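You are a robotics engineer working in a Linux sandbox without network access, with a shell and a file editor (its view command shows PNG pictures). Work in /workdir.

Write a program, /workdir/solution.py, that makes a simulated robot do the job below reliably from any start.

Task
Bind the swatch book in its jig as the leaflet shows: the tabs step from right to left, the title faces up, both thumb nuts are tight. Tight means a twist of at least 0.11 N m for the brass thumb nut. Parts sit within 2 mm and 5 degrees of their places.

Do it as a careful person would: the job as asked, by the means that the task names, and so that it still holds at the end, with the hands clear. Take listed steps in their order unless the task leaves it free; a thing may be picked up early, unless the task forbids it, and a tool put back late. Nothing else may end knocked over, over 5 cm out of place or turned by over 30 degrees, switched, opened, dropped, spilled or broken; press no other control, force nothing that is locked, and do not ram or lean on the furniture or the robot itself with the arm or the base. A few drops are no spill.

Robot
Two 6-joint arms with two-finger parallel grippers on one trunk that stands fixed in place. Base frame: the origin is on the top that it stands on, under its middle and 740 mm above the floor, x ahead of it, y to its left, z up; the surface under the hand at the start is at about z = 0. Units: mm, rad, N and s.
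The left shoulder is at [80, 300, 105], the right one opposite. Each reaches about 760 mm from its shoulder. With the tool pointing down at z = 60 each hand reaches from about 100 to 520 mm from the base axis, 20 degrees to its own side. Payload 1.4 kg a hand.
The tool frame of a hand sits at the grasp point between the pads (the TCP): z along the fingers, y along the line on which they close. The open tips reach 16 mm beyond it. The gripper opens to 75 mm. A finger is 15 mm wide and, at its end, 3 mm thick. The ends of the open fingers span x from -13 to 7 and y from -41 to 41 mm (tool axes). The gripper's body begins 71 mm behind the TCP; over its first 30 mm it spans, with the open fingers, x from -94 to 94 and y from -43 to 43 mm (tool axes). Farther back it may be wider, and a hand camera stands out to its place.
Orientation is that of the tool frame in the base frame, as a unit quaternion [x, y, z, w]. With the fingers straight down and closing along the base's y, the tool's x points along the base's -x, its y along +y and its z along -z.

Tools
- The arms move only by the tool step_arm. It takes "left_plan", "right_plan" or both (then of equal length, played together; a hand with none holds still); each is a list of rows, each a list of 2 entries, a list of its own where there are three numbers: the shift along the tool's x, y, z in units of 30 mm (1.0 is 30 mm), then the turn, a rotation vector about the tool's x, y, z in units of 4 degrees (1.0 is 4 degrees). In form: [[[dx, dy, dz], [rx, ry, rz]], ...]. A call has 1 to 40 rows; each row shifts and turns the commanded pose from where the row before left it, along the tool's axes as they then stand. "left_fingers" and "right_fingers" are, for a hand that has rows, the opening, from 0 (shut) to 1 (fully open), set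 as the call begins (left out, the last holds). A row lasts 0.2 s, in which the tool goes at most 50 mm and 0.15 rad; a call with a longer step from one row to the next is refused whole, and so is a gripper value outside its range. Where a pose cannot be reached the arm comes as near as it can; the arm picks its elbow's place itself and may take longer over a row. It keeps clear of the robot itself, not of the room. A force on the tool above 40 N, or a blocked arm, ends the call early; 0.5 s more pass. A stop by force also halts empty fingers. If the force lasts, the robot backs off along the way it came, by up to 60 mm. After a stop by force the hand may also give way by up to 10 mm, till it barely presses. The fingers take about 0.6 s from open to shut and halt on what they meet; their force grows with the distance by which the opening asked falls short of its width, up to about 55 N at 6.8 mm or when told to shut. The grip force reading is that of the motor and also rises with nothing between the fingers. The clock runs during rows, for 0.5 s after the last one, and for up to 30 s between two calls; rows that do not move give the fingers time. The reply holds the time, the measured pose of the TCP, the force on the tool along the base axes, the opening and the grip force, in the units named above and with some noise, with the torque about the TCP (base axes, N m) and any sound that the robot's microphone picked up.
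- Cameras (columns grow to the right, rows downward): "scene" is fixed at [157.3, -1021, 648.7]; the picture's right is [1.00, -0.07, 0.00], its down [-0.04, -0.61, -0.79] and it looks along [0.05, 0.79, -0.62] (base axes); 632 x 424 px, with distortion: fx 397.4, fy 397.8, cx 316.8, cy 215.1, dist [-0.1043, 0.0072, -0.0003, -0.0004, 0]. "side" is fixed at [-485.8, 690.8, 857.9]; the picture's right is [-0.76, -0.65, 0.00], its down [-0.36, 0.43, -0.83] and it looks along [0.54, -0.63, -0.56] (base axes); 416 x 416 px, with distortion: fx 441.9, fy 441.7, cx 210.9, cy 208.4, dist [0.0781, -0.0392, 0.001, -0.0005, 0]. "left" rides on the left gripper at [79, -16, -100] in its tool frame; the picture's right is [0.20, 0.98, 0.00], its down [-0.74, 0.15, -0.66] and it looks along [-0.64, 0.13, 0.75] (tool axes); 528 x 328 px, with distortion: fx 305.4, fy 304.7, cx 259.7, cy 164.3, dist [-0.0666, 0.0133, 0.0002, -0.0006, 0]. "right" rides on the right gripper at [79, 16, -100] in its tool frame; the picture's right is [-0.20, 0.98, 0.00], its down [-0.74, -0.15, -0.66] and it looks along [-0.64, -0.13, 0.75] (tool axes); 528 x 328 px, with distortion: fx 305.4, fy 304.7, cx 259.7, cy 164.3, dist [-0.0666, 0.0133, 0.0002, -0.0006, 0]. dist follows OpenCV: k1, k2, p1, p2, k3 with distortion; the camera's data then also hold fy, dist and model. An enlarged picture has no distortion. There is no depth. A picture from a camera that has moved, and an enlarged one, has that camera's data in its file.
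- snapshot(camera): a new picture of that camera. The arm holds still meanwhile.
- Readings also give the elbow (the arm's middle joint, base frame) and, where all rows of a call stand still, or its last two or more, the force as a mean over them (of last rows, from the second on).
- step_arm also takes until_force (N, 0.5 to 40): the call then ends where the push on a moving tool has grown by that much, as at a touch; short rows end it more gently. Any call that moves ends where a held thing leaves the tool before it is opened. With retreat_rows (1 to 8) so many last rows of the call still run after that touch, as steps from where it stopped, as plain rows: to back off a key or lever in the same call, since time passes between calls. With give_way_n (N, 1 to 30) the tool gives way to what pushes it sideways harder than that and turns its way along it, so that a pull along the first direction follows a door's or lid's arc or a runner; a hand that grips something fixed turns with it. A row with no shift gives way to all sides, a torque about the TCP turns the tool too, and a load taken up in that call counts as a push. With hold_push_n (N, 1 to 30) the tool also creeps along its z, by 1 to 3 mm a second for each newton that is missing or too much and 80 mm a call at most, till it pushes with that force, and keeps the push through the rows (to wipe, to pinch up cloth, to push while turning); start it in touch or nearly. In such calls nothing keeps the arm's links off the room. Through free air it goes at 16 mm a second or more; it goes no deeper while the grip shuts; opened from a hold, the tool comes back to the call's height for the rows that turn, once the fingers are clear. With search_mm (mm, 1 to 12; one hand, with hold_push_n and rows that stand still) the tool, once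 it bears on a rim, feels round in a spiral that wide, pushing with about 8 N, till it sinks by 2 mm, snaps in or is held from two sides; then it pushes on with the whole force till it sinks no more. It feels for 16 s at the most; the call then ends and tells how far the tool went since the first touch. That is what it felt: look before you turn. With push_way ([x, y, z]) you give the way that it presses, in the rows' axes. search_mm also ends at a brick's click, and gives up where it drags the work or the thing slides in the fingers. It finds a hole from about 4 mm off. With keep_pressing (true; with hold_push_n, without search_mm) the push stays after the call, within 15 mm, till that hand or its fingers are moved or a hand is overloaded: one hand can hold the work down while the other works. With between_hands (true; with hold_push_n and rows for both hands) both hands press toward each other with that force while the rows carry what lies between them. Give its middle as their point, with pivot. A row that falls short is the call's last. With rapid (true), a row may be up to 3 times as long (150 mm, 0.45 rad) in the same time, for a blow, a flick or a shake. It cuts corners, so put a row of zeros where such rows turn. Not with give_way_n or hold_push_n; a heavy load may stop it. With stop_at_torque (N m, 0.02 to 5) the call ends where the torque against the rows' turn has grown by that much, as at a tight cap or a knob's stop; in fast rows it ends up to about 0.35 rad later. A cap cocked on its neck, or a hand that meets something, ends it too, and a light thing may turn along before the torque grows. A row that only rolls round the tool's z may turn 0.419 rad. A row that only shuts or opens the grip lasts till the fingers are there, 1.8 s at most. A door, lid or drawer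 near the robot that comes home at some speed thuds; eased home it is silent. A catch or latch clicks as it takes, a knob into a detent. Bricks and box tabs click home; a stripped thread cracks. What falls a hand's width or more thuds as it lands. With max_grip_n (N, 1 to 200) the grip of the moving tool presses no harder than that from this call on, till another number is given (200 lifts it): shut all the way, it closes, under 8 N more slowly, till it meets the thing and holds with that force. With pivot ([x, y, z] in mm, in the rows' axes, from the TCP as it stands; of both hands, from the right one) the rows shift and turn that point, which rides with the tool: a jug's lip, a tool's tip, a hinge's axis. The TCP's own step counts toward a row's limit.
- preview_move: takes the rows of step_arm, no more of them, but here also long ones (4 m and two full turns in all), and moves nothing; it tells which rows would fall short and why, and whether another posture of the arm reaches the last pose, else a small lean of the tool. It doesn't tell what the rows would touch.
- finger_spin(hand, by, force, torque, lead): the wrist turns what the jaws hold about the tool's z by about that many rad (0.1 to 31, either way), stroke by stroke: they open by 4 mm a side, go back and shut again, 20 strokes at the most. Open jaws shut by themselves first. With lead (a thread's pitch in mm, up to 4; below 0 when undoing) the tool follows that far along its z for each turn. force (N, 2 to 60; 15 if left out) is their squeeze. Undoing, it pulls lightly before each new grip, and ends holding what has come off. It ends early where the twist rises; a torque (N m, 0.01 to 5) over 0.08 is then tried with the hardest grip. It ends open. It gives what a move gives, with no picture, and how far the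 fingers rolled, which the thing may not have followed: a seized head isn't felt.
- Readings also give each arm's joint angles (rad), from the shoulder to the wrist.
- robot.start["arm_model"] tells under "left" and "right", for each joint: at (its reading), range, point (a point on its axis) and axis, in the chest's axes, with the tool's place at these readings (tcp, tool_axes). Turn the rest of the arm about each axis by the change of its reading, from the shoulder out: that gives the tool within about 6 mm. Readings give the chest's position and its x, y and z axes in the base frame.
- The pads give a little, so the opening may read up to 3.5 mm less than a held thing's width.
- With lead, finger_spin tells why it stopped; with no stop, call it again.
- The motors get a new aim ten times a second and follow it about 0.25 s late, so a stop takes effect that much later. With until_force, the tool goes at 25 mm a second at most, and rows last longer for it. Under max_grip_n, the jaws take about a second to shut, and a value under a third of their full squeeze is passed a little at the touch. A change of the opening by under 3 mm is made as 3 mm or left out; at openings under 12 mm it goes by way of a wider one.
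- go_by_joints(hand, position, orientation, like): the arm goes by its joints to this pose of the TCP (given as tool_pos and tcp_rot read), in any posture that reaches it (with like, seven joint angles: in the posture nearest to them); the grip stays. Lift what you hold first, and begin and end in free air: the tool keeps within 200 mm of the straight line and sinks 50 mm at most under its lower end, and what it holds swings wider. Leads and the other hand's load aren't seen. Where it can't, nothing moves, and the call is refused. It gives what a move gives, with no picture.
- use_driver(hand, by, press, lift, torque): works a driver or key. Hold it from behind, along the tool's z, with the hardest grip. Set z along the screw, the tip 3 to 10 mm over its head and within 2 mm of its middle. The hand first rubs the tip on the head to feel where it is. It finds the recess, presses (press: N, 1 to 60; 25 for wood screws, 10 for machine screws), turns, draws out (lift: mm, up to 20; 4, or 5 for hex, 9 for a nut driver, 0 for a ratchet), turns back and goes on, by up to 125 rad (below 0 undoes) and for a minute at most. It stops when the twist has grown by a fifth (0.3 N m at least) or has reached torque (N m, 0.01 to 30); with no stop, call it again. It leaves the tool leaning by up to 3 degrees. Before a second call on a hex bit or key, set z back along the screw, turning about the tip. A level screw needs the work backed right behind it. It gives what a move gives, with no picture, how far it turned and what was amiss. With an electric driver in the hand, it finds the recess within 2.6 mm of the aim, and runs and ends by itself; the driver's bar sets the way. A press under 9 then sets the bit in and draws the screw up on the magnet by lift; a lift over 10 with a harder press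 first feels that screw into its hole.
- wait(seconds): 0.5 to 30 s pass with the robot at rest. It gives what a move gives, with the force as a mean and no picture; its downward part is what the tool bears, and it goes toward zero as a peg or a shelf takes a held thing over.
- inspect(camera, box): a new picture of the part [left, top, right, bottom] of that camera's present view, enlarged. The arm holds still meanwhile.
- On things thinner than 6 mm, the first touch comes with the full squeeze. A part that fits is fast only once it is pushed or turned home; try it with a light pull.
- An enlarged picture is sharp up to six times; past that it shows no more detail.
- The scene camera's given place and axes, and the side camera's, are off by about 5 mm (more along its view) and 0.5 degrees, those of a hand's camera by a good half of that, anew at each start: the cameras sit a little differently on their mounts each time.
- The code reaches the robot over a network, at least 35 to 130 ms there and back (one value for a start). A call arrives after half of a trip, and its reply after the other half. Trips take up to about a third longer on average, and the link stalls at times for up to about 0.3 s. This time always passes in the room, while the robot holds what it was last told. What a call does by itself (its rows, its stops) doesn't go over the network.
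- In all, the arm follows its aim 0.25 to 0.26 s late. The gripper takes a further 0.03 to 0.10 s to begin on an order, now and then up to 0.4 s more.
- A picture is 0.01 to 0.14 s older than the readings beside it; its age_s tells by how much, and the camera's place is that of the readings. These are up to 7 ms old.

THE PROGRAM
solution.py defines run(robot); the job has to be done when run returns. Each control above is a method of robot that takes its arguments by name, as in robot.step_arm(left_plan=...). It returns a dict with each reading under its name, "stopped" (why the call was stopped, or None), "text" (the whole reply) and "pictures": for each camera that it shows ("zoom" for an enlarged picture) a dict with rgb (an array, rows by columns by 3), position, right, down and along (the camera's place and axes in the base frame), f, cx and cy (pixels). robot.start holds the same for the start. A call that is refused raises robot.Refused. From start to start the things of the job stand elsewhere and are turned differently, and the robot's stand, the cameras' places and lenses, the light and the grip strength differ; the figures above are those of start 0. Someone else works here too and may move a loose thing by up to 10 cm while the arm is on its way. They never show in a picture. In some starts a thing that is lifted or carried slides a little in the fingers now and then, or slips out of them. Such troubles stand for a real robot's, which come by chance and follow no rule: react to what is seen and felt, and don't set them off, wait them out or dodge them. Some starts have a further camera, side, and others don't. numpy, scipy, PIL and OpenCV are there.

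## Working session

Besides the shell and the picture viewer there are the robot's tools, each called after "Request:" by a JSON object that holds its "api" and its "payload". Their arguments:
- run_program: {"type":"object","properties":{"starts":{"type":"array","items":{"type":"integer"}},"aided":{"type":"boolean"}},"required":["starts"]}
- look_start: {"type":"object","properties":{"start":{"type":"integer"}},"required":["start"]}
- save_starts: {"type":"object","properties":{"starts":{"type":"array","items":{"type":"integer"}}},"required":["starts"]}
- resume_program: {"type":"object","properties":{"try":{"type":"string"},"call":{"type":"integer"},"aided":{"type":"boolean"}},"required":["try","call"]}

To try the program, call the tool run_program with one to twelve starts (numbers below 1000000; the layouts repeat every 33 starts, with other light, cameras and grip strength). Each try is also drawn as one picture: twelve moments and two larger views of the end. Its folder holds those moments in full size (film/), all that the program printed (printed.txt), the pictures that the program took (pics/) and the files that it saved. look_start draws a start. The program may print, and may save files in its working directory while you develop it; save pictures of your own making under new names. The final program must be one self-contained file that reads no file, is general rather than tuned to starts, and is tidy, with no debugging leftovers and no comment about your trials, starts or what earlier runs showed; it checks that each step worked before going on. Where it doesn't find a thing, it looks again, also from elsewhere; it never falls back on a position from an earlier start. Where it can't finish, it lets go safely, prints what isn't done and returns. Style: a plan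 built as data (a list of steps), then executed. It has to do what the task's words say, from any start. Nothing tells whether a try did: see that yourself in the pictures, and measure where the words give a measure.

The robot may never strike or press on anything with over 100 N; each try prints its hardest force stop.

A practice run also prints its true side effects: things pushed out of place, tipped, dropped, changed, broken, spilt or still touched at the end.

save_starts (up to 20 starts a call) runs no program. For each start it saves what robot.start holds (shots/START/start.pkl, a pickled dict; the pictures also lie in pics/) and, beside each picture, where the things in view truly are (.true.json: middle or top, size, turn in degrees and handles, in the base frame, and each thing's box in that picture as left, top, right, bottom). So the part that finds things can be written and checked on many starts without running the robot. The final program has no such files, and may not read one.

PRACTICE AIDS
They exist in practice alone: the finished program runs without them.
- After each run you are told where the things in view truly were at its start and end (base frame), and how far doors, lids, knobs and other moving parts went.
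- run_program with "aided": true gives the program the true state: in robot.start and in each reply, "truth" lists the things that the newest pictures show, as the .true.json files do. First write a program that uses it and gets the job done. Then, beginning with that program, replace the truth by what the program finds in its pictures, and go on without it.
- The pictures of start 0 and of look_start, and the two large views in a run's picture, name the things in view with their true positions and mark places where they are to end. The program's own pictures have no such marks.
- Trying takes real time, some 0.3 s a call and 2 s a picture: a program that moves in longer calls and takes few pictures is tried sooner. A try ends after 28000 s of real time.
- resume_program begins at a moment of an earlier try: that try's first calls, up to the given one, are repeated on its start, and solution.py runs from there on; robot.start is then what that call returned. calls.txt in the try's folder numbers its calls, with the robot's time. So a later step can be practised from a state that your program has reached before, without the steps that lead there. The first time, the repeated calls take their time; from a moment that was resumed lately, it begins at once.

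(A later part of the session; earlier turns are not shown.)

```bash
cd /workdir && cat src/p3*.py src/p4*.py
```

```text
# ---------------------------------------------------------------- the arm

class Trouble(Exception):
    """A step did not work out."""


class Stopped(Trouble):
    """The robot ended a move early."""


STILL = [[[0, 0, 0], [0, 0, 0]]] * 4
STRAIGHT_ELBOW = 0.42
FRICTION = np.array([0.008, 0.018, 0.017, 0.018, 0.017, 0.015])


class Arm:
    """One arm with its camera.

    The joints stop short of their command by a lag that depends on the way they last turned, and read off their
    true angles. Both are learnt during the work: the lag from the readings, the offsets from the pictures.
    """

    def __init__(self, robot, side):
        self.robot, self.side = robot, side
        self.chain = Chain(robot.start, side)
        self.errors = np.zeros(9)
        self.sag = np.zeros(6)
        self.friction = FRICTION
        self.way = np.ones(6)
        self.command = None
        self.blocked = []
        self.read(robot.start)
        self.first_picture = robot.start['pictures'][side]
        self.mount = self.given_mount = inv(self.tool) @ camera_of(self.first_picture)
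        self.parked = False

    def read(self, reply):
        self.reply = reply
        self.gap = reply[self.side + '_finger_gap']
        self.q = np.array(reply[self.side + '_joint angles'])[Chain.JOINTS]
        self.refine(pose(Rotation.from_quat(reply[self.side + '_tcp_rot']).as_matrix(), reply[self.side + '_tool_pos']), 0.0006)

    def refine(self, reading, doubt):
        """Correct the joint angles, which are good to so many rad, by a reading of the tool's pose."""
        place, jacobian = self.chain.motion(self.q)
        noise = np.repeat([0.1, 0.0007], 3)
        miss = np.r_[reading[:3, 3] - place[:3, 3], turn_vector(reading[:3, :3] @ place[:3, :3].T)] / noise
        jacobian = jacobian / noise[:, None]
        self.q = self.q + np.linalg.solve(jacobian.T @ jacobian + np.eye(6) / doubt ** 2, jacobian.T @ miss)

    def tool_at(self, q):
        return shift(*self.errors[6:]) @ self.chain.forward(q + self.errors[:6])

    @property
    def tool(self):
        return self.tool_at(self.q)

    def solve(self, targets):
        """The joint readings at which the tool truly has a pose."""
        return self.chain.inverse(shift(*-self.errors[6:]) @ targets) - self.errors[:6]

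    def sensitivity(self, q, place):
        """How a fixed thing seems to shift and turn, in its own axes, with each of the arm's errors."""
        jacobian = self.chain.motion(q + self.errors[:6])[1]
        jacobian[:3] += np.cross(jacobian[3:].T, place[:3, 3] - self.tool_at(q)[:3, 3]).T
        return -np.kron(np.eye(2), place[:3, :3].T) @ np.c_[jacobian, np.eye(6, 3)]

    def within_limits(self, q, margin=0.02):
        return np.clip(q, self.chain.limits[0] + margin, self.chain.limits[1] - margin)

    def reset_command(self):
        """Set the joints' command to where the tool is: a stop cuts the rows short, and small errors add up in them."""
        command = self.within_limits(self.q + self.sag)
        place = self.chain.forward(command)
        try:
            self.read(self.robot.go_by_joints(hand=self.side, position=place[:3, 3].tolist(),
                                              orientation=Rotation.from_matrix(place[:3, :3]).as_quat().tolist(),
                                              like=list(self.reply[self.side + '_joint angles'])))
        except self.robot.Refused as refusal:
            print(f'The {self.side} arm keeps its command: {refusal}')
            if self.command is not None:
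                return
        self.command = command

    def last_command(self):
        if self.command is None:
            self.reset_command()
        return self.command

    def play(self, commands, speed=45.0, gap=None, **options):
        """Run the joint commands, at so many mm a row, and let the arm come to rest."""
        rows, command = [], self.last_command()
        last = self.chain.forward(command)
        for goal in map(self.within_limits, commands):
            change = goal - command
            strides = np.array([self.chain.motion(command + change * k / 6)[1] @ change for k in range(7)]).reshape(7, 2, 3)
            count = int(1.05 * max((np.linalg.norm(strides, axis=2) / (speed, 0.13)).max(), np.abs(change).max() / 0.13)) + 1
            for k in range(count):
                place = self.chain.forward(command + change * (k + 1) / count)
                step = offset(inv(last) @ place)
                rows.append([(step[:3] / 30).tolist(), (step[3:] / (4 * DEG)).tolist()])
                last = place
            command = goal
        rows += STILL
        if gap is not None:
            options[self.side + '_fingers'] = min(1.0, gap / 75)
        self.command = None
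        for k in range(0, len(rows), 40):
            self.read(self.robot.step_arm(**{self.side + '_plan': rows[k:k + 40]}, **options))
            extra = [l for l in self.reply['text'].split('\n') if not l.startswith(('time_s', 'left_', 'right_', 'chest', 'right joints allow', 'left joints allow'))]  # DEBUG
            if extra: dbg('TEXT', self.side, extra, self.q, command)  # DEBUG
            if self.reply['stopped']:
                raise Stopped(f"the {self.side} arm was stopped: {self.reply['stopped']}")
            if 'out of reach' in self.reply['text']:
                self.blocked.append(self.tool_at(command))
                raise Trouble(f'the {self.side} arm fell short')
        if np.abs(self.q - command).max() > 0.15:
            dbg('ASTRAY', self.side, self.q, command, len(rows))  # DEBUG
            raise Trouble(f'the {self.side} arm did not follow')
        self.command = command

    def command_for(self, q, way):
        """The command that brings the joints to these readings, turning that way. The shoulder's friction grows with the reach."""
        reach = np.linalg.norm(carry(self.chain.forward(q), self.chain.wrist)[:2] - self.chain.foot)
        return q + self.sag + way * self.friction * (1, (reach + 76) / 340, 1, 1, 1, 1)

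    def go(self, path, free=True, **options):
        """Take the joints through these readings, allowing for their lag, which a move in free air corrects."""
        if np.isnan(path).any():
            raise Trouble(f'the {self.side} arm cannot reach that far')
        self.parked = False
        commands, last = [], self.q
        for q in path:
            change = q - last
            self.way = np.where(np.abs(change) > 0.002, np.sign(change), self.way)
            commands.append(self.command_for(q, self.way))
            last = q
        self.play(commands, **options)
        if free:
            miss = np.clip(last - self.q, -0.02, 0.02) * (np.abs(change) > 0.008) * (self.command == commands[-1])
            self.sag = self.sag + 0.5 * miss
            self.friction = np.clip(self.friction + 0.15 * miss * self.way, 0.75 * FRICTION, 1.5 * FRICTION)

    def follow(self, path, **options):
        """Take the joints on through these readings, each turning the way it last did."""
        self.play([self.command_for(q, self.way) for q in path], **options)

    def overhead(self, target, height):
        """Joint readings with the tool at least that high over a pose; it leans outward where it must."""
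        lift = max(0, height - target[2, 3])
        for short in np.arange(0, lift + 60, 10):
            q = self.solve(shift(z=lift - short) @ target) - (0, short / 450, 0, 0, 0, 0)
            if q[2] > STRAIGHT_ELBOW:
                break
        return self.within_limits(q, 0.06)

    def travel(self, target, height=90, **options):
        """Up, across in an arc that keeps away from the arm's base, and down to a pose."""
        start, end = self.overhead(self.tool, height), self.overhead(target, height)
        middle = self.tool_at((start + end) / 2)
        outward = middle[:2, 3] - self.chain.foot
        bulge = max(0, 230 - np.linalg.norm(outward)) * min(1, np.abs(end - start).max())
        self.go([start, self.overhead(shift(*bulge * unit(outward)) @ middle, height), end, self.overhead(target, 0)], **options)

    def settle(self, target, via=()):
        """Come down to a pose from just above it, every joint turning the way it will turn further down."""
        goal, above = self.solve(target), self.solve(shift(z=6) @ target)
        way = np.where([0, 1, 1, 1, 0, 0], np.sign(goal - above), 1)
        self.go([*via, above - way * (0.012, 0.006, 0.006, 0.012, 0.012, 0.012), goal], speed=6)

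    def rise(self, height, speed=12):
        self.go([self.overhead(self.tool, self.tool[2, 3] + height)], speed=speed, free=False)

    def creep(self, target):
        """Go to the height of a pose close by, and half of the way sideways, as far as that is possible with no joint turning back."""
        weights = np.repeat([1, 150], 3)
        miss = np.r_[(target[:3, 3] - self.tool[:3, 3]) * (0.5, 0.5, 1), 0.5 * turn_vector(target[:3, :3] @ self.tool[:3, :3].T)]
        jacobian = self.chain.motion(self.q + self.errors[:6])[1]
        self.play([self.last_command() + self.way * nnls(weights[:, None] * jacobian * self.way, weights * miss)[0]], speed=4)

    def sink(self, target, give=4.0):
        """Go down to a pose in short moves. Where something holds the tool back by so many mm, stop and tell so."""
        held_back = 0.0
        while (height := self.tool[2, 3] - target[2, 3]) > 0.5:
            aim = height - np.clip(0.6 * height, min(height, 2.5), 6)
            self.creep(shift(z=aim) @ target)
            held_back = max(0, held_back + self.tool[2, 3] - target[2, 3] - aim)
            dbg('     sink', aim, self.tool[:3, 3] - target[:3, 3], held_back, self.reply[self.side + '_ft_force'])  # DEBUG
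            if held_back > give + (0 if self.reply[self.side + '_ft_force'][2] > 5.5 else 10):
                return False
        return True

    def grip(self, gap):
        self.read(self.robot.step_arm(**{self.side + '_plan': STILL, self.side + '_fingers': gap / 75}))
        if self.reply['stopped']:
            self.command = None

    def masked(self, picture):
        view = View(picture, self)
        view.hide([carry(inv(self.mount), solid) for solid in finger_solids(self.gap)])
        return view

    def view_of(self, picture):
        self.refine(camera_of(picture) @ inv(self.given_mount), 0.003)
        return self.masked(picture)

    def look(self):
        return self.view_of(self.robot.snapshot(camera=self.side)['pictures'][self.side])

    def zoom(self, point, width):
        """An enlarged picture of so many mm around a point of the room."""
        lens, point = View(self.first_picture, self), carry(inv(self.tool @ self.mount), point)
        size = lens.size * np.clip(lens.focal[0] * width / point[2] / lens.size[0], 1 / 6, 1)
        corner = np.clip(lens.project(point) - size / 2, 0, lens.size - size)
        box = [int(side) for side in np.r_[corner, corner + size]]
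        return self.view_of(self.robot.inspect(camera=self.side, box=box)['pictures']['zoom'])

    def find_mount(self, view):
        """Find where the camera truly sits from the fingertips in a view."""
        doubt = variances(4, 4, 4, 0.005, 0.005, 0.005)
        fit = max((fit_outline(view, inv(self.mount) @ shift(x, y, z), finger_outline(self.gap), (3, 1.5, 0.7, 0.5), doubt)
                   for x in (-6, 0, 6) for y in (-4, 0, 4) for z in (-4, 4)), key=lambda fit: fit.count)
        if fit.share > 0.85:
            self.mount = inv(fit.place)
        return fit.share > 0.85


# ---------------------------------------------------------------- the things and the map

class Thing:
    """A part or a fixture. Its place is None till it has been found."""

    def __init__(self, name, kind, size, outline=None, tab=None):
        self.name, self.kind, self.size, self.outline, self.tab = name, kind, np.array(size, float), outline, tab
        self.place = self.missed_at = self.slat = None
        self.loose = kind != 'fixture'
        self.round = kind in ('washer', 'nut')
        self.support = SLAT_TOP if kind in ('board', 'washer') else 0.0

    def lose(self, place):
        self.place, self.missed_at, self.loose = None, place, True

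    def covers(self, points, margin=0):
        """Which points of the room lie over it, or within a margin of it."""
        return (np.abs(carry(inv(self.place), points)[..., :2]) < self.size[:2] / 2 + margin).all(-1)

    @property
    def corners(self):
        return carry(self.place, box_corners(-self.size / 2, self.size / 2))[:, :2].astype(np.float32)

    def solids(self):
        """Convex pieces that cover it."""
        if self.kind != 'board':
            return [np.vstack([arc((0, 0, z), self.size[0] / 2, 16)[:, :3] for z in (0, self.size[2])])]
        body = box_corners(BOARD * (-0.5, -0.5, 0), BOARD * (0.5, 0.5, 1))
        return [body] if self.tab is None else [body, box_corners(*tab_box(self.tab))]


class Map:
    """A Kalman filter over the arms' errors and the places of all things."""

    def __init__(self, arms, things):
        self.slots, end = {}, 0
        for member, size in [(arm, 9) for arm in arms] + [(thing, 6) for thing in things]:
            self.slots[member], end = slice(end, end + size), end + size
        self.spread = np.zeros((end, end))
        self.last_seen_from = {arm: arm.q for arm in arms}
        for arm in arms:
            self.loosen(arm, [0.03] * 6 + [8, 8, 4])

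    def loosen(self, member, sigmas):
        self.spread[self.slots[member], self.slots[member]] += variances(*sigmas)

    def put(self, thing, place, sigmas):
        """Take a thing to be at a new place, give or take so much along and about its axes."""
        thing.place = place
        self.spread[self.slots[thing]] = self.spread[:, self.slots[thing]] = 0
        self.loosen(thing, sigmas)

    def tie(self, thing, other, sigmas):
        """Take a thing to share the frame of another, give or take so much."""
        self.put(thing, other.place, sigmas)
        copy = np.eye(len(self.spread))
        copy[self.slots[thing], self.slots[other]] = np.eye(6)
        self.spread = copy @ self.spread @ copy.T

    def effect(self, view, place, thing=None):
        effect = np.zeros((6, len(self.spread)))
        effect[:, self.slots[view.arm]] = view.arm.sensitivity(view.q, place)
        if thing:
            effect[:, self.slots[thing]] = np.eye(6)
        return effect

    def doubt(self, view, place, thing=None):
        """The covariance of a pose as that view's camera sees it."""
        moved = min(1.0, np.abs(view.q - self.last_seen_from[view.arm]).max())
        self.last_seen_from[view.arm] = view.q
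        self.loosen(view.arm, np.sqrt(moved) * np.repeat([0.004, 0.7], (6, 3)))
        effect = self.effect(view, place, thing)
        play = effect[:, self.slots[view.arm]] * np.repeat([0.0007, 0.1], (6, 3))
        return effect @ self.spread @ effect.T + play @ play.T

    def measure(self, view, thing, reaches, starts):
        """The best fit of a thing in a view, from several starts around its expected pose."""
        expected, doubt = inv(view.camera) @ thing.place, self.doubt(view, thing.place, thing)
        return max((fit_outline(view, expected, thing.outline, reaches, doubt, expected @ start) for start in starts), key=merit)

    def correct(self, effect, doubt, change, spread=0.0):
        gain = self.spread @ effect.T @ np.linalg.inv(doubt)
        self.spread -= gain @ (doubt - spread) @ gain.T
        self.spread = (self.spread + self.spread.T) / 2
        change = gain @ change
        for member, slot in self.slots.items():
            if isinstance(member, Arm):
                member.errors = member.errors + change[slot]
            elif member.place is not None:
                member.place = member.place @ nudge(change[slot])

    def learn(self, view, thing, fit):
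        self.correct(self.effect(view, thing.place, thing), fit.prior, fit.change, fit.spread)
        if thing.loose:
            self.level(thing)

    def level(self, thing):
        """Take a thing to lie flat on the slats or on the table, if it seems to; its usual support is the likelier."""
        effect = np.eye(len(self.spread))[self.slots[thing]][2:5]
        doubt = effect @ self.spread @ effect.T + variances(0.2, 0.002, 0.002)
        misses = [offset(inv(thing.place) @ levelled(thing.place, z))[2:5] for z in (thing.support, SLAT_TOP - thing.support)]
        odds = [miss @ np.linalg.solve(doubt + variances(1.0, 0.02, 0.02), miss) for miss in misses] + np.array([0, 10])
        if odds.min() < 22:
            self.correct(effect, doubt, misses[odds.argmin()])


def surprise(fit):
    return fit.change @ np.linalg.solve(fit.prior, fit.change)


def merit(fit):
    return fit.count * fit.share - 0.1 * min(surprise(fit), 100)


# ---------------------------------------------------------------- finding things

TABLE = np.stack(np.meshgrid(np.arange(-40, 760, 2.0), np.arange(-860, 660, 2.0), [0.0], indexing='ij'), -1)[:, :, 0]
ANYWHERE = (40, 40, 8, 0.08, 0.08, 0.2)


def plain_patches(view, tolerance):
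    """The borders, as points of the room, and the masks of the patches of even colour in a view."""
    smooth = cv2.GaussianBlur(np.log(view.image + 25), (0, 0), 1.0)
    slope = np.sqrt((cv2.Sobel(smooth, -1, 1, 0) ** 2 + cv2.Sobel(smooth, -1, 0, 1) ** 2).mean(2)) / 8
    even = (slope < tolerance + 1.5 * np.median(slope)) & (view.hidden == 0)
    count, labels, stats, _ = cv2.connectedComponentsWithStats(even.astype(np.uint8), connectivity=4)
    for label in 1 + np.flatnonzero(stats[1:, cv2.CC_STAT_AREA] > 300):
        mask = (labels == label).astype(np.uint8)
        border = max(cv2.findContours(mask, cv2.RETR_EXTERNAL, cv2.CHAIN_APPROX_SIMPLE)[0], key=len)
        yield view.ground(border, SLAT_TOP)[:, :2].astype(np.float32), mask


def oblong_guesses(view, width):
    """For each patch that may be the top of a board of that width, the poses that the board could have."""
    for tolerance in (0.01, 0.035):
        for border, _ in plain_patches(view, tolerance):
            centre, (long, short), angle = cv2.minAreaRect(border)
            if long < short:
                long, short, angle = short, long, angle + 90
            if 95 < long < 175 and width - 24 < short < width + 22:
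                spare = BOARD[0] - long - 6
                yield [shift(*centre, 0, angle * DEG + flip) @ shift(along, short / 2 + 3 - width / 2)
                       for flip in (0, np.pi) for along in ((0,) if spare < 8 else (-spare / 2, spare / 2))]


def recognise(view, place, boards):
    """Which board has that pose in the camera's frame: the one whose tab, or title, shows there."""
    def tone(xs, ys):
        pixels = view.project(carry(place, [(x, y, BOARD[2]) for x in xs for y in ys]))
        shown = view.shows(pixels)
        return np.median(np.log(view.sample(pixels[shown])[0] + 25), 0) if shown.mean() > 0.5 else np.full(3, np.nan)

    def has_tab(x):
        change = tone(x + np.array((-3.5, 0, 3.5)), (-25, -28, -30)) - body
        return np.linalg.norm(change) < 0.2 and change.std() < 0.028 + 0.13 * body.std()

    body = tone((-65, -55, -25, -10, 10, 25, 55, 65), [9])
    if np.linalg.norm(tone(range(-50, 51, 10), (-19, -12, -6)) - body) > 0.5:
        return next(board for board in boards if board.tab is None)
    matches = [board for board in boards if board.tab is not None and has_tab(board.tab)]
    return matches[0] if len(matches) == 1 else None


def round_guesses(view, kind):
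    """Places for a washer, which is bluer than all around it, or for a nut, which is yellower."""
    z, sign, least = (SLAT_TOP, 1, 0.05) if kind == 'washer' else (0, -1, 0.18)
    pixels = view.pixels(TABLE + (0, 0, z + 5))
    colour = np.log(view.sample(pixels) + 25)
    hue = sign * cv2.GaussianBlur(colour[..., 2] - colour[..., 0], (0, 0), 0.8)
    hue[~view.shows(pixels)] = np.nan
    ways = [np.array([np.cos(angle), np.sin(angle)]) for angle in np.arange(12) * np.pi / 6]
    steps = np.stack([np.roll(hue, np.round(3.3 * way).astype(int), (0, 1)) - np.roll(hue, np.round(8 * way).astype(int), (0, 1))
                      for way in ways])
    score = cv2.GaussianBlur(np.sort(np.nan_to_num(steps), 0)[2], (0, 0), 0.7)
    peaks = np.argwhere((score > least) & (score == cv2.dilate(score, np.ones((11, 11)))))
    return [shift(*TABLE[i, j, :2], z) for i, j in peaks]


def gleams(view, place):
    """Whether the dome of a nut with that pose in the camera's frame has a highlight, which the leaflet's drawing lacks."""
    dome = np.vstack([arc((0, 0, NUT[2]), radius, 6 * radius)[:, :3] for radius in range(1, 8)])
    pixels = view.project(carry(place, dome))
    shades = view.sample(pixels)[view.sample(pixels, view.yellowness) > 16][:, 1]
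    return len(shades) > 40 and np.percentile(shades, 98) > 1.12 * np.percentile(shades, 70)


def bare_table(view):
    """Where a view shows the bare table."""
    mask = np.zeros_like(view.hidden)
    for border, patch in plain_patches(view, 0.025):
        if cv2.contourArea(border) > 25000:
            mask |= patch
    pixels = view.pixels(TABLE)
    return view.shows(pixels) & (view.sample(pixels, mask) > 0)
```

```bash
cd /workdir && cat src/p5*.py src/p6*.py
```

```text
# ---------------------------------------------------------------- the survey

def surveying(bearing, hand):
    """A posture in which the camera looks straight down from high up, clear of the fingers to one side."""
    return np.array([bearing, -0.1, 1.62, 1.45, 1.57 + 0.7 * hand, -1.57 * hand])


LOOKOUTS = {'right': [surveying(bearing, 1) for bearing in (-1.0, -0.6, -0.2, 0.2, 0.6, 1.0, 1.4)]
            + [surveying(bearing, -1) for bearing in (0.5, 0.15)],
            'left': [surveying(bearing, 1) for bearing in (-0.2, 0.2, 0.6, 1.0, 1.4)]
            + [surveying(bearing, -1) for bearing in (0.5, 0.15)]}
OTHER_LOOKOUTS = np.array([(0, 0, 0, 0, 0, 0), (-0.2, 0.15, -0.25, 0, 0, 0), (-0.1, -0.15, 0.1, 0, 0, 0)])
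TUCKED = np.array([0.0, 1.55, 1.45, 1.57, 0.0])
PARKED = np.array([-0.8, 0.0, 1.65, 1.45, 1.57, 0.0])
REACH = 700


def around(step, count=1):
    grid = step * np.arange(-count, count + 1)
    return [shift(x, y) for x in grid for y in grid]


class Workplace:
    """The arms, the things, and what is known of their places."""

    def __init__(self, robot, parts):
        self.robot, self.parts = robot, parts
        self.arms = [Arm(robot, side) for side in ('right', 'left')]
        self.jig = Thing('jig', 'fixture', (230, 90, 8), jig_outline)
        self.top = Thing('top of the stack', 'fixture', BOARD, back_cover_outline)
        self.posts = Thing('posts', 'fixture', BOARD, posts_outline)
        self.things = [self.jig] + parts
        self.map = Map(self.arms, self.things + [self.posts, self.top])
        self.rests = []
        self.bare = np.zeros(TABLE.shape[:2], bool)
        self.extent = [arm.chain.foot for arm in self.arms]
        self.surveys = 0

    def raise_arm(self, arm, posture, **options):
        """Take an arm up from the table to a posture."""
        path = [posture]
        if arm.tool[2, 3] < 170:
            path = [arm.overhead(arm.tool, 110), np.r_[arm.q[0], TUCKED], posture]
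        arm.go(path, **options)

    def park(self, arm):
        if not arm.parked:
            self.raise_arm(arm, PARKED)
            arm.parked = True

    def engage(self, arm):
        """Clear the way for one arm."""
        for other in self.arms:
            if other is not arm:
                self.park(other)

    def look_from(self, arm, posture):
        self.engage(arm)
        self.raise_arm(arm, posture, gap=0)

    def survey(self):
        """Look over the table from above, each time from other places, and put all loose things on the map."""
        change = OTHER_LOOKOUTS[self.surveys % len(OTHER_LOOKOUTS)]
        self.surveys += 1
        for part in self.parts:
            if part.loose:
                part.place = None
        views = []
        for arm in self.arms:
            for posture in LOOKOUTS[arm.side]:
                self.look_from(arm, posture + change)
                views.append(arm.look())
                self.sight_oblongs(views[-1])
        for view in views:
            if any(thing.place is None and not thing.round for thing in self.things):
                self.sight_oblongs(view)
        self.bare = np.any([bare_table(view) for view in views], 0)
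        pickle.dump([(v.arm.side, v.q, v.image.astype(np.uint8), v.hidden) for v in views], open('sv%d.pkl' % self.surveys, 'wb'))  # DEBUG
        for kind in ('nut', 'washer'):
            self.sight_rounds(views, [part for part in self.parts if part.kind == kind])
        dbg('SURVEY', [(t.name[:6], None if t.place is None else np.round(offset(t.place) * D6)[[0, 1, 2, 5]].astype(int).tolist()) for t in self.things])  # DEBUG
        if self.jig.place is not None and not self.rests:
            self.outline_rests()
        self.extent += [corner for thing in self.things + self.rests if thing.place is not None for corner in thing.corners]

    def outline_rests(self):
        """The slats hardly stand out from the table, so a rest is taken to be the oblong around the parts on it.

        Its x runs along the boards and its y along the slats.
        """
        lying = [part for part in self.parts if part.support and part.place is not None]
        for side in (-1, 1):
            group = [part for part in lying if side * (inv(self.jig.place) @ part.place)[0, 3] > 0]
            headings = np.exp([2j * yaw_of(part.place) for part in group if not part.round])
            if len(headings):
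                frame = shift(yaw=np.arctan2(np.median(headings.imag), np.median(headings.real)) / 2)
                corners = np.vstack([part.corners for part in group]) @ frame[:2, :2]
                self.rests.append(Thing('rest', 'fixture', (*np.ptp(corners, axis=0) + 30, SLAT_TOP)))
                self.rests[-1].place = frame @ shift(*(corners.min(0) + corners.max(0)) / 2)

    def search(self, part):
        """Look for a part from above, first where it went missing."""
        def distance(lookout):
            arm, posture = lookout
            return apart(arm.tool_at(posture) @ arm.mount, part.missed_at)

        lookouts = [(arm, posture + change) for arm in self.arms for posture in LOOKOUTS[arm.side] for change in OTHER_LOOKOUTS]
        for arm, posture in sorted(lookouts, key=distance)[:4]:
            self.look_from(arm, posture)
            if self.sight_part(arm.look(), part):
                return

    def sight_part(self, view, part):
        if part.round:
            self.sight_rounds([view], [other for other in self.parts if other.kind == part.kind])
        else:
            self.sight_oblongs(view)
        return part.place is not None

    def free_spots(self, part):
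        """Poses on the bare table, amid the work, in which a part and the fingers have room; and a cost for each."""
        bare = self.bare.copy()
        for other in self.things + self.rests:
            if other.place is not None and other is not part:
                bare &= ~other.covers(TABLE, 6)
        space = 2 * cv2.distanceTransform(np.pad(bare, 1).astype(np.uint8), cv2.DIST_L2, 5)[1:-1, 1:-1]
        hull = cv2.convexHull(np.array(self.extent, np.float32))
        spots = np.array([shift(x, y, 0, yaw) for x, y, _ in TABLE[::8, ::8][space[::8, ::8] > 44]
                          if cv2.pointPolygonTest(hull, (x, y), True) > 40
                          for yaw in ([0] if part.round else np.arange(0, 360, 15) * DEG)]).reshape(-1, 4, 4)
        room = np.full(len(spots), 70.0)
        for along in [0] if part.round else (-48, -24, 0, 24, 48):
            cells = np.round(((spots @ (along, 0, 0, 1))[:, :2] - TABLE[0, 0, :2]) / 2).astype(int)
            room = np.minimum(room, space[tuple(np.clip(cells, 0, np.array(bare.shape) - 1).T)])
        return spots[room > 44], (70 - room[room > 44]) / 8

    def guess(self, view, place, outline, reaches, start=None):
        """Fit an outline about a place where nothing is on the map yet."""
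        return fit_outline(view, inv(view.camera) @ place, outline, reaches,
                           self.map.doubt(view, place) + variances(*ANYWHERE), start)

    def sight(self, view, thing, seen):
        """Correct the map by a thing's pose in the camera's frame, or put the thing there."""
        place = view.camera @ seen
        if min(np.linalg.norm(place[:2, 3] - arm.chain.foot) for arm in self.arms) > REACH:
            return False
        fit = None if thing.place is None else self.map.measure(view, thing, (2, 1), [inv(thing.place) @ place])
        if fit is None or fit.share < 0.7 or surprise(fit) > 40:
            place = levelled(place, thing.support)
            check = self.guess(view, place, thing.outline, (2, 1), seen)
            if check.share < 0.75 or not (thing.loose or thing.place is None):
                return False
            self.map.put(thing, place, ANYWHERE if thing.loose else (40, 40, 0.1, 0.001, 0.001, 0.2))
            fit = self.map.measure(view, thing, (2, 1), [inv(place) @ view.camera @ check.place])
        self.map.learn(view, thing, fit)
        return True

    def sight_oblongs(self, view):
        """Find the jig and the loose boards that a view shows, and tell which."""
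        boards = [part for part in self.parts if part.kind == 'board']
        seen = []
        for width, height, outline, least in ((56, 0, self.jig.outline, 150), (BOARD[1], SLAT_TOP, plain_outline, 80)):
            for places in oblong_guesses(view, width):
                if any(thing.covers(places[0][:3, 3]) for thing in seen):
                    continue
                fit = max((self.guess(view, shift(z=height) @ place, outline, (8, 4, 2, 1)) for place in places),
                          key=lambda fit: fit.count)
                if fit.share > 0.78 and fit.count > least:
                    thing = recognise(view, fit.place, boards) if outline is plain_outline else self.jig
                    if thing and (thing.loose or thing is self.jig) and self.sight(view, thing, fit.place):
                        seen.append(thing)
        return seen

    def sight_rounds(self, views, parts):
        """Find those of the washers, or of the nuts, that have no place; an enlarged picture confirms each."""
        def is_known(view, place):
            point = view.pixels(place[:3, 3])
            return any(np.linalg.norm(view.pixels(part.place[:3, 3]) - point) < 16 * view.focal[0] / view.camera[2, 3]
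                       for part in parts if part.place is not None)

        if all(part.place is not None for part in parts):
            return
        outline = parts[0].outline
        fits = [(view, self.guess(view, place, outline, (3, 1.5))) for view in views for place in round_guesses(view, parts[0].kind)]
        for view, fit in sorted(fits, key=lambda pair: -pair[1].share * pair[1].count):
            wanted = next((part for part in parts if part.place is None), None)
            place = levelled(view.camera @ fit.place)
            if wanted and fit.share > 0.78 and not is_known(view, place):
                if np.abs(view.arm.q - view.q).max() > 0.01 or view.arm.parked:
                    self.look_from(view.arm, view.q)
                close = view.arm.zoom(place[:3, 3], 80)
                fit = max((self.guess(close, place @ start, outline, (3, 1.5, 1)) for start in around(4)), key=lambda fit: fit.count)
                dbg('round', wanted.name, place[:3, 3], fit.share, fit.count, (close.camera @ fit.place)[:3, 3], gleams(close, fit.place))  # DEBUG
                centre = (close.camera @ fit.place)[:3, 3]
                on_book = self.jig.place is not None and self.jig.covers(centre)
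                is_real = wanted.kind == 'washer' or gleams(close, fit.place)
                if fit.share > 0.75 and is_real and -25 < centre[2] < (75 if on_book else wanted.support + 30):
                    self.sight(close, wanted, fit.place)

    def track(self, view, thing, reach, least):
        """Look for a thing ever farther from where the map has it, up to so many mm; if it is there, correct the map."""
        fits = []
        for step, count in ((1.5, 1), (2.5, 2), (4, 3), (6, 3)):
            fits.append(self.map.measure(view, thing, (step, max(step / 2, 1), 0.8), around(step, count)))
            if fits[-1].share > 0.9 and fits[-1].count > 15 or step * (count + 1) >= reach:
                break
        fit = max(fits, key=merit)
        good = fit.share > least and fit.count > 15
        dbg('  track', thing.name, fit.change * D6, '%.2f' % fit.share, fit.count, 's%.0f' % surprise(fit), 'sd', np.sqrt(np.diag(fit.prior))[:3], np.sqrt(np.diag(fit.spread))[:3], len(fits), good and surprise(fit) < 40)  # DEBUG
        pic(thing.name, view, [(fit.place, thing.outline, G_ if good else R_)], keep=not thing.loose and (inv(view.camera) @ thing.place, fit))  # DEBUG
        if good and surprise(fit) > 40:
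            return thing.loose and fit.share > 0.85 and self.sight(view, thing, fit.place)
        if good:
            self.map.learn(view, thing, fit)
        return good


# ---------------------------------------------------------------- choosing arm, grip and way

Hold = namedtuple('Hold', 'arm grip cost')
Route = namedtuple('Route', 'arm grip spot')
Sweep = namedtuple('Sweep', 'arm first last')
FINGERS_DOWN = pose(np.diag([1.0, -1.0, -1.0]), (0, 0, FINGER_END))
HAND_CORNERS = np.array([(x, side * y, z) for x, y, z in ((3, 40, 10), (-8, 60, -55), (-72, 50, -50), (-65, 45, 16)) for side in (-1, 1)])
MAST = ((25, 0, 0), (-130, 0, 300), 54)
RELAY_COST = 10.0
TWISTS = np.linspace(-1.8, 1.8, 37)


def fingers(x=0.0, yaw=0.0, tilt=0.0, roll=0.0):
    """The tool's pose in a part's frame with the fingertips level with its underside."""
    lift = 6.5 * abs(np.sin(tilt)) - BOARD[1] / 2 * abs(np.sin(roll))
    return shift(x, 0, lift, yaw) @ pose(turn([roll, 0, 0]) @ turn([0, tilt, 0]), (0, 0, 0)) @ FINGERS_DOWN


def grips_of(part):
    """The ways to hold a part, each with a cost."""
    if part.round:
        sites = [(0, yaw, 0, 2 * abs(yaw)) for yaw in (0, -0.75, 0.75)]
    else:
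        sites = [(x, yaw, roll, abs(x * np.cos(yaw) - 14) / 30 + (x / 45) ** 2 + 30 * abs(roll))
                 for x in (-67, -42, -25, -13, 13, 25, 42, 67) if part.tab is None or abs(x - part.tab) > 22
                 for yaw in (0, np.pi) for roll in ((0, -0.23, 0.23) if abs(x) in (25, 67) else (0,))]
    return [(fingers(x, yaw, tilt, roll), cost + 6 * abs(tilt) + 12 * tilt ** 2)
            for x, yaw, roll, cost in sites for tilt in np.array([-16, -8, 0, 8, 16, 24, 33, 43]) * DEG]


def is_plain(grip):
    """Whether a grip is steady and central enough to bring a part on the posts with."""
    return abs(carry(grip, (0, 0, FINGER_END))[0]) < 34 and abs(grip[2, 1]) < 0.12 and abs(grip[2, 0]) < 0.48


def stance(arm, part, places):
    """A part's poses as an arm is to take them: a round part counts as facing the arm's foot."""
    if not part.round:
        return places
    places = np.array(places)
    x = unit(np.concatenate([arm.chain.foot - places[..., :2, 3], 0 * places[..., :1, 3]], -1))
    places[..., :3, :3] = np.stack([x, np.cross((0, 0, 1), x), x * 0 + (0, 0, 1)], -1)
    return places


def pick_pose(arm, part, grip):
    """The tool's pose that takes a part where it lies. The fingers close on a washer about square to its slat, so as to miss that."""
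    place = stance(arm, part, part.place)
    if part.slat is not None and part.place[2, 3] > SLAT_TOP - 3:
        skew = (part.slat - yaw_of(place @ grip) + np.pi / 2) % np.pi - np.pi / 2
        place = place @ shift(yaw=skew - np.clip(skew, -0.25, 0.25))
    return place @ grip


def clearance(arm, tools):
    """About how far the hand is from the mast, from its arm's own base, from the other arm and from their foot plates."""
    x, y = arm.chain.foot
    bodies = [MAST, ((x, y, 0), (x, y, 112), 73), ((x, -y, 0), (x, -y, 400), 100)]
    bodies += [((x, side - 73, -30), (x, side + 73, -30), 62) for side in (y, -y)]
    corners = np.vstack([HAND_CORNERS, arm.given_mount[:3, 3] * (1.17, 1.3, 0.92)])
    points = corners @ np.swapaxes(tools[..., :3, :3], -1, -2) + tools[..., None, :3, 3]
    least = np.inf
    for start, end, radius in bodies:
        way = np.subtract(end, start)
        along = np.clip((points - start) @ way / (way @ way), 0, 1)
        least = np.minimum(least, np.linalg.norm(points - start - along[..., None] * way, axis=-1).min(-1) - radius)
    return least


def effort(arm, tools):
    """How awkward poses of the tool, and those a little higher, are for an arm; infinite if it cannot take them."""
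    room, clear = np.inf, clearance(arm, tools)
    for rise in (0, 25):
        q = arm.solve(shift(z=rise) @ tools)
        room = np.minimum(room, np.minimum(arm.chain.slack(q), np.nan_to_num(q[..., 2] - STRAIGHT_ELBOW)))
    cost = 0.4 / np.maximum(room, 0.06) + 12 * np.exp(-clear / 16)
    for place in arm.blocked:
        cost = cost + 12 * np.exp(-np.square((tools - place) / (0.5, 0.5, 0.3, 50)).sum((-1, -2)))
    return np.where((room > 0.06) & (clear > 0), cost, np.inf)


def astride(arm, nut, height, twist):
    """The upright pose of the tool with the fingertips that high over a nut's underside, turned the way that tightens it."""
    return stance(arm, nut, nut.place) @ shift(z=height) @ fingers(yaw=-twist)


def plan_sweep(arms, nut):
    """The arm that is to turn a nut, and the angles at which its strokes begin and end.

    A joint that turned back within a stroke would drag the book out of the jig, so none may.
    """
    sweeps, worths = [], []
    for arm in arms:
        tools = np.array([astride(arm, nut, 0, twist) for twist in TWISTS])
        efforts, path = effort(arm, tools), arm.solve(tools)
        for first, end in zip(*np.triu_indices(len(TWISTS) + 1, 4)):
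            if efforts[first:end].max() < 10:
                onward = path[first:end] * np.sign(path[end - 1] - path[first])
                if (np.maximum.accumulate(onward) - onward).max() < 0.003:
                    sweeps.append(Sweep(arm, TWISTS[first], TWISTS[end - 1]))
                    worths.append(end - first - efforts[first:end].mean() + 3 * (not arm.parked) + 2 * (TWISTS[first] < -1))
    if not sweeps:
        raise Trouble(f'there is no room to turn the {nut.name}')
    return sweeps[np.argmax(worths)]


def delivery_cost(hold, part, goal):
    """What it costs to take a part down the posts to its goal."""
    if not is_plain(hold.grip):
        return np.inf
    places = np.array([goal, levelled(goal, POST_TOP), levelled(goal @ shift(y=0 if part.round else -24), POST_TOP)])
    slant = (130 if part.kind == 'nut' else 25) * hold.grip[2, 0] ** 2
    return hold.cost + slant + effort(hold.arm, stance(hold.arm, part, places) @ hold.grip).max()


def plan_route(arms, part, goal, spots, spot_costs, present=None):
    """The arm and grip to pick a part with, and the spot to set it down at if that grip cannot take it to the goal.

    present: the hold in which the part already is. Gives None if there is no way.
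    """
    def handiest(holds, values):
        order = [k for k in np.argsort(values) if np.isfinite(values[k])]
        kinds = [(holds[k].arm, holds[k].grip[0, 0] > 0) for k in order]
        return [k for rank, k in enumerate(order) if kinds[:rank].count(kinds[rank]) < 4]

    holds = [Hold(arm, grip, cost) for arm in arms for grip, cost in grips_of(part)]
    level = np.array([abs(hold.grip[2, 1]) < 0.01 for hold in holds])
    if present:
        holds, level, first = holds + [present], np.r_[level, False], np.r_[np.full(len(holds), np.inf), 0]
    else:
        first = np.where(level | (part.place[2, 3] > SLAT_TOP - 3),
                         [cost + effort(arm, pick_pose(arm, part, grip)) for arm, grip, cost in holds], np.inf)
    direct = np.array([delivery_cost(hold, part, goal) for hold in holds])
    chosen = sorted({k for values in (first, direct, first + direct, [hold.cost for hold in holds]) for k in handiest(holds, values)})
    holds, level, first, direct = [holds[k] for k in chosen], level[chosen], first[chosen], direct[chosen]
    at_spots, remaining = np.array([cost + effort(arm, stance(arm, part, spots) @ grip) for arm, grip, cost in holds]), direct
    for _ in range(2):
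        onward = (at_spots + remaining[:, None])[level].min(0)
        by_spots = at_spots - [[hold.cost] for hold in holds] + spot_costs + RELAY_COST + onward
        remaining = np.minimum(direct, by_spots.min(1, initial=np.inf))
    best = (first + remaining).argmin()
    if np.isinf(first[best] + remaining[best]):
        return None
    return Route(*holds[best][:2], None if direct[best] <= remaining[best] else spots[by_spots[best].argmin()])
```

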